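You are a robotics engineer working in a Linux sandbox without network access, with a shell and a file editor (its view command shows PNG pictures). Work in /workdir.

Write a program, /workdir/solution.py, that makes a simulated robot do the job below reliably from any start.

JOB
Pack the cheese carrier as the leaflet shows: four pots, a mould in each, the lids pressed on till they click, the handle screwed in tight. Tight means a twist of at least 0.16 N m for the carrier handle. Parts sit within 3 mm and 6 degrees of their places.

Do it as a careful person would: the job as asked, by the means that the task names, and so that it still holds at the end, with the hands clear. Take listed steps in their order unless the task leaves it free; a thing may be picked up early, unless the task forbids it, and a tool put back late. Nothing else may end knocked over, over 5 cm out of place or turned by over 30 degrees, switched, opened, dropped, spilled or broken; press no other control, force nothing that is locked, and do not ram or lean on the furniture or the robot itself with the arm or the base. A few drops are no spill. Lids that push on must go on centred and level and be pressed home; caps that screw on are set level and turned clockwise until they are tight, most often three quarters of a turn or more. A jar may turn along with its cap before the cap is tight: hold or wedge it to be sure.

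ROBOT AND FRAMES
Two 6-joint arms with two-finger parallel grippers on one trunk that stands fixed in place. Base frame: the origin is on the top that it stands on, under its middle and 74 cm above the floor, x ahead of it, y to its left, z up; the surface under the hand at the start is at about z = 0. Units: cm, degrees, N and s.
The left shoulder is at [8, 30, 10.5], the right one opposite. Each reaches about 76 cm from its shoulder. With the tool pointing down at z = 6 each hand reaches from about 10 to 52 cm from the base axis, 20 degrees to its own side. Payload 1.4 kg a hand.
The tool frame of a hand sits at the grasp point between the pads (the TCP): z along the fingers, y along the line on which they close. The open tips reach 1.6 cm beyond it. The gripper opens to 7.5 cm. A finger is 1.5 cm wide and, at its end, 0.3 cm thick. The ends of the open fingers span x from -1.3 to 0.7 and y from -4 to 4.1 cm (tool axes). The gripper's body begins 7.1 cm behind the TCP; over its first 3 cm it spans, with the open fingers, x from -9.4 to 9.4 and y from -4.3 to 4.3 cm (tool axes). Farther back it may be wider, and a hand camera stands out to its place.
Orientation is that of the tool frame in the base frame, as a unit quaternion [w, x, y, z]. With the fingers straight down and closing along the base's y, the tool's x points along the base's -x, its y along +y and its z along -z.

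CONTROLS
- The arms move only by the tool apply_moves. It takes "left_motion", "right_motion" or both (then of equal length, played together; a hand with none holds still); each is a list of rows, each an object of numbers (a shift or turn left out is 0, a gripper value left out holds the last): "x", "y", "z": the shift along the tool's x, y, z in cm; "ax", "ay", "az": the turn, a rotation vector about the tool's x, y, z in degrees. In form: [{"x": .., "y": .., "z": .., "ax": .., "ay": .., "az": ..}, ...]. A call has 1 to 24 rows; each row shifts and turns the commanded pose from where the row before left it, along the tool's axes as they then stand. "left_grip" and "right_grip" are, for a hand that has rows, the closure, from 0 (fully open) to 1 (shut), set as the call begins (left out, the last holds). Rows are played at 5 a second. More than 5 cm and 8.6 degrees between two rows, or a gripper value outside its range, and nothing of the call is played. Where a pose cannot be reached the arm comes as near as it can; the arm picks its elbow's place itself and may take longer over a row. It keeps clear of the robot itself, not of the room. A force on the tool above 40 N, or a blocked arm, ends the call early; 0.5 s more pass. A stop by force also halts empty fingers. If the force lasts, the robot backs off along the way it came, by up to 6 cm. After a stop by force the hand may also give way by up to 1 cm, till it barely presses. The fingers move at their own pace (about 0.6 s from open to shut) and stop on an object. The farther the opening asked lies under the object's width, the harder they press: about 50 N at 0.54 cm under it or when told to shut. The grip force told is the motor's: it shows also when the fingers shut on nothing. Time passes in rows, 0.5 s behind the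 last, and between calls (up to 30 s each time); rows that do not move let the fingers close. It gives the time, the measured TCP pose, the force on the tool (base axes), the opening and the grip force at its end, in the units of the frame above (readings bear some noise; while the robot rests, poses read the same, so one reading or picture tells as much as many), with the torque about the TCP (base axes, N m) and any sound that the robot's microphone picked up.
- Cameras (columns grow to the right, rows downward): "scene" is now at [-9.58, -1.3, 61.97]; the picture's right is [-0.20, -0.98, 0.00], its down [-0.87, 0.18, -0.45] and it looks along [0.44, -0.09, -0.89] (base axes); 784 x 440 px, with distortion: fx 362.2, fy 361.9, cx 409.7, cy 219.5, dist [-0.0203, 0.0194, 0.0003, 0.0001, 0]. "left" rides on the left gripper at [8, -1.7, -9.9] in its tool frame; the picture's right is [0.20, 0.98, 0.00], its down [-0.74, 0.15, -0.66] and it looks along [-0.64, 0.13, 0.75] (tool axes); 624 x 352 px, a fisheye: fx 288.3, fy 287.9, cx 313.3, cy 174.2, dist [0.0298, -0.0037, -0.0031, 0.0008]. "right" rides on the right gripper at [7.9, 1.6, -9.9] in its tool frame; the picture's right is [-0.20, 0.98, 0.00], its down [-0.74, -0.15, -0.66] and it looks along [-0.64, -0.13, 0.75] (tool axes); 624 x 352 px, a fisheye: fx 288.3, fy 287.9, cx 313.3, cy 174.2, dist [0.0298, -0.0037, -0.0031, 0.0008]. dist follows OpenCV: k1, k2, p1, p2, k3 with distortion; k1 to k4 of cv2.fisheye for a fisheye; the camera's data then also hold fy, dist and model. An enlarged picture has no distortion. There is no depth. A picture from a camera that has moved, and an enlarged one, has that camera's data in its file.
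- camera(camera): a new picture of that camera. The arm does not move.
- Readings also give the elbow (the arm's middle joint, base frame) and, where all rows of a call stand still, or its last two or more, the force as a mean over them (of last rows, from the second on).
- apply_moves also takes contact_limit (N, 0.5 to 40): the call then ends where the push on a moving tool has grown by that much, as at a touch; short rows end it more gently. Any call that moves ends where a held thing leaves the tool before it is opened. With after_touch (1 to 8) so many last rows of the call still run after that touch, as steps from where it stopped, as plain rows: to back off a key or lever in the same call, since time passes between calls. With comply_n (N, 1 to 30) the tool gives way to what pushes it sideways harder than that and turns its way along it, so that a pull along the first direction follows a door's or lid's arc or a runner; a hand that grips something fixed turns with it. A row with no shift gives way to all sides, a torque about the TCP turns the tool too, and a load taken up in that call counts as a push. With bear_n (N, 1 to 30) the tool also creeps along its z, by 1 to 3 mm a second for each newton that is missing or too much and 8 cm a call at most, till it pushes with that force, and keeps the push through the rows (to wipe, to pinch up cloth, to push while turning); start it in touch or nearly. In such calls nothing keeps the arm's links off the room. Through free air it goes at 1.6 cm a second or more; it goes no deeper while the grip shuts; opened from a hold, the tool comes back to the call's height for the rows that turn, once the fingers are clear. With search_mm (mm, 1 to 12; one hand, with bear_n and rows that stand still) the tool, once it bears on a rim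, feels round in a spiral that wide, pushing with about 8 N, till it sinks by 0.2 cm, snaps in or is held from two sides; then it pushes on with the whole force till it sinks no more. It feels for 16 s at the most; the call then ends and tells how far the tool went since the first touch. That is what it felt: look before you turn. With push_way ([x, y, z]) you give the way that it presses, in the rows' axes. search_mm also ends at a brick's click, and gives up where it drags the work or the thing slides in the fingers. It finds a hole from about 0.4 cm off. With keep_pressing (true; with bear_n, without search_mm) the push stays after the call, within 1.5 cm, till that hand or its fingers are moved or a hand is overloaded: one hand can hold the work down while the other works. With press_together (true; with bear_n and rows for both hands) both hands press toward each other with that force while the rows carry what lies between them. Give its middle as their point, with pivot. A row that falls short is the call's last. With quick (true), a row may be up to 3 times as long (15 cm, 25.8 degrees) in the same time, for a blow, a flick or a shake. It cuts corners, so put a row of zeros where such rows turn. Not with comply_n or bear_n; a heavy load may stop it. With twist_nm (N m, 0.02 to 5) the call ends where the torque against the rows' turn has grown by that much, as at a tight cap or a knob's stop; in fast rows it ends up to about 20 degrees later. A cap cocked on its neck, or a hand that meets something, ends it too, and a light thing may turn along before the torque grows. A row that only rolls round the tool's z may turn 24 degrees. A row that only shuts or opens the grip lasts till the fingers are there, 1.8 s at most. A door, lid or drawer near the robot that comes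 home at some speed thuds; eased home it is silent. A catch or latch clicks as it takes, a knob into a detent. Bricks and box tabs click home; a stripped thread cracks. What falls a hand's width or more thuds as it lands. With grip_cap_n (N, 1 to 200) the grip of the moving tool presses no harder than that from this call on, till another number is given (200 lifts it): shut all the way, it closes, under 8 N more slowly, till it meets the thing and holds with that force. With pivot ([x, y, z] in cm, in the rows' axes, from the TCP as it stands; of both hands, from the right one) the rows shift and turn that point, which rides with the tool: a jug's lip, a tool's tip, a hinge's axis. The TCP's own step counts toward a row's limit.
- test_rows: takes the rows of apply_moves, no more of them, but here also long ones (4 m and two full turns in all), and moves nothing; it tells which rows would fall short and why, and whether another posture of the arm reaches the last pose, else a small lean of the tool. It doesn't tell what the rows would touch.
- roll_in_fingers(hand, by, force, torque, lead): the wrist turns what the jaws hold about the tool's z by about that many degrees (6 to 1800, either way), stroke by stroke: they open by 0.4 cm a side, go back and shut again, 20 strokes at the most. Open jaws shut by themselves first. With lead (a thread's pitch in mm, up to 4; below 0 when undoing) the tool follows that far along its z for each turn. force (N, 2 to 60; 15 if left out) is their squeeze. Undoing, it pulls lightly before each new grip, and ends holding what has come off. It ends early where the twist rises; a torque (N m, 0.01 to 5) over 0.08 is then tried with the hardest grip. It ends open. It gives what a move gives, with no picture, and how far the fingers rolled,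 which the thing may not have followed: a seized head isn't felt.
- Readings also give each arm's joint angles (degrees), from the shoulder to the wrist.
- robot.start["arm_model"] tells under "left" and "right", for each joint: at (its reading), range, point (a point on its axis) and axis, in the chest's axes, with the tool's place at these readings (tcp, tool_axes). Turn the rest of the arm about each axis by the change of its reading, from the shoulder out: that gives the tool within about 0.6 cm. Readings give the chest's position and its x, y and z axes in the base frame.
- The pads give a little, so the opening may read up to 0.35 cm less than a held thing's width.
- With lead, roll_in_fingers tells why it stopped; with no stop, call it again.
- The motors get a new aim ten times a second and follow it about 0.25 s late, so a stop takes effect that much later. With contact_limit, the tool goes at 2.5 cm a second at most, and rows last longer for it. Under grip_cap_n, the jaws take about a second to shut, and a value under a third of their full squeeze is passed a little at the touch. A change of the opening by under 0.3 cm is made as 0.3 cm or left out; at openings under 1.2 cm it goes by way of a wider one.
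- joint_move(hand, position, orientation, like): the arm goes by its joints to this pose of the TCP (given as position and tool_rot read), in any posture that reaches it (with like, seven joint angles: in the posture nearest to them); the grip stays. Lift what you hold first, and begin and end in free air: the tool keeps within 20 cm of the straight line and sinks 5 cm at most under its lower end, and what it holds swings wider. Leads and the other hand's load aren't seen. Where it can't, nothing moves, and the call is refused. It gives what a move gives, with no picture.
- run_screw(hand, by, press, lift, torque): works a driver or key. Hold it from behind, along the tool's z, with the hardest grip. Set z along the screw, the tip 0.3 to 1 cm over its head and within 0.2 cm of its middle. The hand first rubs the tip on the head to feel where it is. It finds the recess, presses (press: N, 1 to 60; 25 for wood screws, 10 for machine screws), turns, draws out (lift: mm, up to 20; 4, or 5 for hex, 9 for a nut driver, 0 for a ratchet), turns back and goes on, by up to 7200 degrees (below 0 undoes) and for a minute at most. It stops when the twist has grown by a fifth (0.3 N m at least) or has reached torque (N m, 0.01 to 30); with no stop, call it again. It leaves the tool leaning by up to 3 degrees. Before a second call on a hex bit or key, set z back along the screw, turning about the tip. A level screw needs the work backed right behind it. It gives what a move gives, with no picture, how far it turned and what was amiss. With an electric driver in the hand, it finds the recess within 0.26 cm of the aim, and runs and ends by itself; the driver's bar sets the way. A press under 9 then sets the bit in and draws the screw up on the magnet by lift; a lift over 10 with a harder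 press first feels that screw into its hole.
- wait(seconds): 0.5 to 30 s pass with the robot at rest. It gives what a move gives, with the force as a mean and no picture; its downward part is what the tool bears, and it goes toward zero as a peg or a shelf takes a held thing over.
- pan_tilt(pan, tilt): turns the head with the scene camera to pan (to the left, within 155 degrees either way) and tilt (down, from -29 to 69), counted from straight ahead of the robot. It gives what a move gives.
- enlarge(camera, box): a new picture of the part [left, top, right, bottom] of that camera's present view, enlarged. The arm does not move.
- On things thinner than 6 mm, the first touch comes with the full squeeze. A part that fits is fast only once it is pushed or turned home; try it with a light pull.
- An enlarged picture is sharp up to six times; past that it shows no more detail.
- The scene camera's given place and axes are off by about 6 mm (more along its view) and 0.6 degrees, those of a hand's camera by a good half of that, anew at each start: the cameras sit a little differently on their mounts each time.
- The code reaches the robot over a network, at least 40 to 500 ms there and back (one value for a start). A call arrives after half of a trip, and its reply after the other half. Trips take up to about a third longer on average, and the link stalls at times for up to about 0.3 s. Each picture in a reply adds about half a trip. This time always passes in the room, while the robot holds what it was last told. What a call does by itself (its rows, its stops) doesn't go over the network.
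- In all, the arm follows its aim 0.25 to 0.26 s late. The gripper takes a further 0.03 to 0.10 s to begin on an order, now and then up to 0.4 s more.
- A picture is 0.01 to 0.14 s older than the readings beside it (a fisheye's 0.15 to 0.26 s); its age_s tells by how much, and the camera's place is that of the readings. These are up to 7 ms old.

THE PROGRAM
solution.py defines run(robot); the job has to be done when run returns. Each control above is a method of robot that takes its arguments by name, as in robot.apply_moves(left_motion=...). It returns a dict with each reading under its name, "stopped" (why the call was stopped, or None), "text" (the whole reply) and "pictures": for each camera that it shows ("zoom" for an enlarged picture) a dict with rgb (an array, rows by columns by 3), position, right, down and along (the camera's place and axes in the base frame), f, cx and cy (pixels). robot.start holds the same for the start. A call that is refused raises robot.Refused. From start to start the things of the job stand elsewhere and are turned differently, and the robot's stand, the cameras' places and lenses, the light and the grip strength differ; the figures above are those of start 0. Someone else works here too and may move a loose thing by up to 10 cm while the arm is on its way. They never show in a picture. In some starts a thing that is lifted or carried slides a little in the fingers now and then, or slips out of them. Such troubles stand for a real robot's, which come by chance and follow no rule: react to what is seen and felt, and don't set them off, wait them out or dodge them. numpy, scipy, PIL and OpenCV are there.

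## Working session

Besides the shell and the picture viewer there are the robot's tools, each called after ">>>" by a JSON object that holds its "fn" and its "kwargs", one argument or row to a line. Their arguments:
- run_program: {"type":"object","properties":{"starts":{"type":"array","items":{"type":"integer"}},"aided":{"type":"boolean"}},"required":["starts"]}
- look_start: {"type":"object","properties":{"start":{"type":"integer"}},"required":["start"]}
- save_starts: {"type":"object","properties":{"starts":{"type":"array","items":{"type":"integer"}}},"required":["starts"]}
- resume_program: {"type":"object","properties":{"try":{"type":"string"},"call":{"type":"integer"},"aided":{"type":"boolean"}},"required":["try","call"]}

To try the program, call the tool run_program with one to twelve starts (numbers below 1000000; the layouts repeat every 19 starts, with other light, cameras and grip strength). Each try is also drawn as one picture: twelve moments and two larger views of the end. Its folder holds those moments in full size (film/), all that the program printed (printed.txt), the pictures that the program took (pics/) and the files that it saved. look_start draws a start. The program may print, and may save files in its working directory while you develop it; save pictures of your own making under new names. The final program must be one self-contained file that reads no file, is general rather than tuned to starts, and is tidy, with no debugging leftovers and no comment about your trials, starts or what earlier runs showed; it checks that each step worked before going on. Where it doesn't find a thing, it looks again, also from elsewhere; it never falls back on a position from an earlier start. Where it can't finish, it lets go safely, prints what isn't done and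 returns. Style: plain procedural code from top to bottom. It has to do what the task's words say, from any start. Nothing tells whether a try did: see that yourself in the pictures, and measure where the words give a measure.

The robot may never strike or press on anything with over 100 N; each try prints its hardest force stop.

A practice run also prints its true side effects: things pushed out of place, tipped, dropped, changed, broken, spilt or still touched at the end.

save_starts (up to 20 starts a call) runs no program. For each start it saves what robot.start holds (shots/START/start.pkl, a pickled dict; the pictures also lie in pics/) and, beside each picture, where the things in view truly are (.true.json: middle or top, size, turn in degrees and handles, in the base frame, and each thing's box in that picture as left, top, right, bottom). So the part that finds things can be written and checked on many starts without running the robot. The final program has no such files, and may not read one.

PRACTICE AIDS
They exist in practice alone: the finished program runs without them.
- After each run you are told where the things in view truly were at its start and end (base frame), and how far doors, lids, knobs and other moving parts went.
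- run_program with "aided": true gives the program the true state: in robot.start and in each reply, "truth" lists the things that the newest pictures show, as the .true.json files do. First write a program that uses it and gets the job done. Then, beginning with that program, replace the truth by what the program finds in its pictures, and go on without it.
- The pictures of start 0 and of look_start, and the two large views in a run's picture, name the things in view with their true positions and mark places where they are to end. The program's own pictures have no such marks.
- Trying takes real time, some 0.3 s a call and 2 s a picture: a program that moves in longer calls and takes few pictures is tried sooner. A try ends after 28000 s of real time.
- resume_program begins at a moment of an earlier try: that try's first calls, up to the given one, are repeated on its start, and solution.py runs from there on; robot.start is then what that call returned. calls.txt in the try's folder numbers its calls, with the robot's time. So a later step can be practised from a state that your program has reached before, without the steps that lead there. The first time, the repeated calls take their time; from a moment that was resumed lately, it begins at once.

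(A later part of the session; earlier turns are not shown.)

```bash
cd /workdir/dev; cp core.py core_c4.py; cp arm.py arm_c4.py; cp job.py job_c4.py; cat sheet.py; ls ../runs/012_start32/*.jpg | xargs -n1 basename | tr '\n' ' '; echo; ls ../runs/012_start21/*.jpg | xargs -n1 basename | tr '\n' ' '; echo; grep -E "Trouble|CHECK|PLAN|RIGHTING|STOP|HANDLE|STROKE|TIGHTEN" ../runs/012_start32/printed.txt | cut -c1-200 | head -80; ls ../shots/3/pics
```

```text
import sys,cv2,numpy as np,os
out=sys.argv[1]; cols=int(sys.argv[2]); W=int(sys.argv[3]); fs=sys.argv[4:]
ims=[]
for f in fs:
    im=cv2.imread(f); s=W/im.shape[1]; im=cv2.resize(im,None,fx=s,fy=s,interpolation=cv2.INTER_AREA)[:, :W]
    cv2.putText(im,os.path.basename(f)[:-4],(4,16),0,0.5,(0,255,255),1); ims.append(im)
rows=[]
for k in range(0,len(ims),cols):
    H=max(i.shape[0] for i in ims[k:k+cols]); r=np.zeros((H,W*cols,3),np.uint8)
    for j,i in enumerate(ims[k:k+cols]): r[:i.shape[0],j*W:j*W+i.shape[1]]=i
    rows.append(r)
cv2.imwrite(out,np.vstack(rows))
v002_carrier.jpg v005_loose_pot.jpg v007_loose_pot.jpg v009_sight.jpg v019_fallen_pot.jpg v019_loose_pot.jpg v021_nocarrier.jpg v027_carrier.jpg v029_loose_pot.jpg v031_sight.jpg v037_seat.jpg v039_seat.jpg v044_check.jpg v046_loose_pot.jpg v048_sight.jpg v053_seat.jpg v055_seat.jpg v063_check.jpg v065_loose_pot.jpg v067_sight.jpg v072_seat.jpg v075_seat.jpg v083_check.jpg v085_loose_pot.jpg v087_sight.jpg v092_seat.jpg v095_seat.jpg v101_check.jpg v105_loose_handle.jpg v105_loose_lid.jpg v105_loose_mould.jpg v107_loose_mould.jpg v109_sight.jpg v114_seat.jpg v117_seat.jpg v123_check.jpg v125_loose_mould.jpg v127_sight.jpg v133_seat.jpg v136_seat.jpg v142_check.jpg v144_loose_mould.jpg v146_sight.jpg v151_seat.jpg v153_seat.jpg v158_check.jpg v160_loose_mould.jpg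 v162_sight.jpg v168_seat.jpg v171_seat.jpg v176_check.jpg v178_loose_lid.jpg v180_sight.jpg v184_seat.jpg v186_seat.jpg v198_check.jpg v200_loose_lid.jpg v202_sight.jpg v208_seat.jpg v210_seat.jpg v219_check.jpg v221_inspect.jpg v221_loose_lid.jpg v226_loose_lid.jpg v228_loose_lid.jpg v230_sight.jpg v234_seat.jpg v237_seat.jpg v247_check.jpg v249_inspect.jpg v249_loose_lid.jpg v254_loose_lid.jpg v256_inspect.jpg v256_loose_lid.jpg v261_loose_lid.jpg v264_loose_lid.jpg v267_loose_lid.jpg v271_loose_lid.jpg v273_fallen_lid.jpg v273_loose_lid.jpg v275_inspect.jpg v275_loose_lid.jpg v279_inspect.jpg v279_loose_lid.jpg 
v002_carrier.jpg v005_loose_pot.jpg v007_loose_pot.jpg v009_sight.jpg v015_seat.jpg v018_seat.jpg v026_check.jpg v028_loose_pot.jpg v030_sight.jpg v035_seat.jpg v037_seat.jpg v042_seat.jpg v051_seat.jpg v059_held.jpg v067_loose_pot.jpg v069_sight.jpg v075_seat.jpg v078_seat.jpg v084_seat.jpg v093_seat.jpg v101_held.jpg v109_loose_pot.jpg v111_sight.jpg v116_seat.jpg v119_seat.jpg v127_seat.jpg v134_check.jpg v136_loose_pot.jpg v138_sight.jpg v143_seat.jpg v145_seat.jpg v148_seat.jpg v153_check.jpg v155_inspect.jpg v155_loose_pot.jpg v159_loose_pot.jpg v161_sight.jpg v166_seat.jpg v169_seat.jpg v175_check.jpg v179_loose_handle.jpg v179_loose_lid.jpg v179_loose_mould.jpg v181_loose_mould.jpg v183_sight.jpg v188_seat.jpg v191_seat.jpg v199_check.jpg v201_loose_mould.jpg v203_sight.jpg v208_seat.jpg v211_seat.jpg v219_check.jpg v221_loose_mould.jpg v223_sight.jpg v229_seat.jpg v231_seat.jpg v236_check.jpg v239_loose_lid.jpg v239_loose_mould.jpg v242_loose_lid.jpg v242_loose_mould.jpg v245_loose_mould.jpg v249_loose_mould.jpg v251_fallen_mould.jpg v251_loose_mould.jpg v253_fallen_mould.jpg v253_loose_mould.jpg v255_inspect.jpg v255_loose_mould.jpg v257_sight.jpg v261_inspect.jpg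 v261_loose_mould.jpg v263_sight.jpg v268_inspect.jpg v268_loose_mould.jpg v272_inspect.jpg v272_loose_mould.jpg v276_inspect.jpg v276_loose_mould.jpg v280_inspect.jpg v280_loose_mould.jpg v284_inspect.jpg v284_loose_mould.jpg v288_inspect.jpg v288_loose_mould.jpg v292_inspect.jpg v292_loose_mould.jpg 
    PLAN pot 1 [36.7  22.26  0.79] 15 -14.15 -44.29
#14 t=22.9 w=46  left_motion=11 -> [36.73, 7.55, 8.38] F [2.0, -1.5, -0.1] T [-0.05, -0.01, -0.03] w 0.0 26.6 STOP stopped in row 8 (left hand): the held thing left the tool; the commanded pose is now
Trouble: the pot slipped out of the fingers
Trouble: the carrier is no longer where it was seen
    PLAN pot 1 [38.25 11.18  0.47] 15 -30.26 -54.26
    CHECK pot [-0.02 -0.01  0.04] [ 0.04 -0.06]
    PLAN pot 3 [36.68 31.05  0.88] 15 1.96 -67.55
    CHECK pot [-0.07  0.01  0.07] [0.2  0.01]
    PLAN pot 0 [36.48 39.66  0.84] 15 17.58 -47.2
    CHECK pot [0.01 0.04 0.04] [-0.07  0.05]
    PLAN pot 2 [36.15 48.31  0.95] 15 31.25 -59.01
    CHECK pot [-0.09 -0.    0.04] [-0.08 -0.  ]
    PLAN mould 0 [ 39.47 -10.66   0.84] 15 30.01 58.97
    CHECK mould [ 0.09 -0.17  0.04] [0.2  0.68]
    PLAN mould 2 [ 39.61 -19.3    0.8 ] 15 17.66 70.35
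    CHECK mould [ 0.04 -0.23 -0.05] [-0.4   0.76]
    PLAN mould 1 [ 39.73 -27.66   0.79] 15 3.97 52.61
    CHECK mould [ 0.04 -0.19  0.26] [-0.34  1.14]
    PLAN mould 3 [ 39.79 -36.21   0.85] 15 -10.41 65.37
    CHECK mould [-0.04 -0.26  0.05] [-0.49  0.22]
    PLAN lid 0 [ 30.91 -10.72   0.87] 15 37.73 58.85
    CHECK lid [-0.02  0.08  0.29] [-1.3   1.26]
    PLAN lid 2 [ 31.08 -19.16   0.87] 15 23.37 69.94
    CHECK lid [-0.09 -0.07  0.07] [-0.05  0.98]
Trouble: the lid is no longer where it was seen
    PLAN lid 1 [ 31.15 -27.56   0.86] 15 5.53 52.79
    CHECK lid [ 0.06 -0.01  0.15] [-0.57  0.96]
Trouble: the lid is no longer where it was seen
Trouble: the lid is no longer where it was seen
Trouble: the lid is no longer where it was seen
    RIGHTING lid [ 53.17 -14.61  -0.38] [ 0.29 -0.25 -0.92] -40.7 10 [ 38.95 -35.96   3.6 ] [ 0.85 -0.15 -0.5 ] -10.25 [ 0.72 -0.13 -0.68]
#280 t=396.1 w=811  right_motion=12 right_grip=0.05 -> [45.34, -8.89, 12.1] F [-1.1, 2.1, 2.9] T [0.08, -0.34, 0.13] w 7.1 0.1 STOP stopped in row 12 (right hand): the force on the tool passed its lim
Trouble: a move was cut short (stopped in row 12 (right hand): the force on the tool passed its limit at 46 N (the readings are from after the stop); the commanded pose is now the measured one)
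Trouble: the right arm fell short
Trouble: the right arm fell short
Trouble: the right arm fell short
Trouble: the right arm fell short
000_left.json
000_left.png
000_left.true.json
000_right.json
000_right.png
000_right.true.json
000_scene.json
000_scene.png
000_scene.true.json
```

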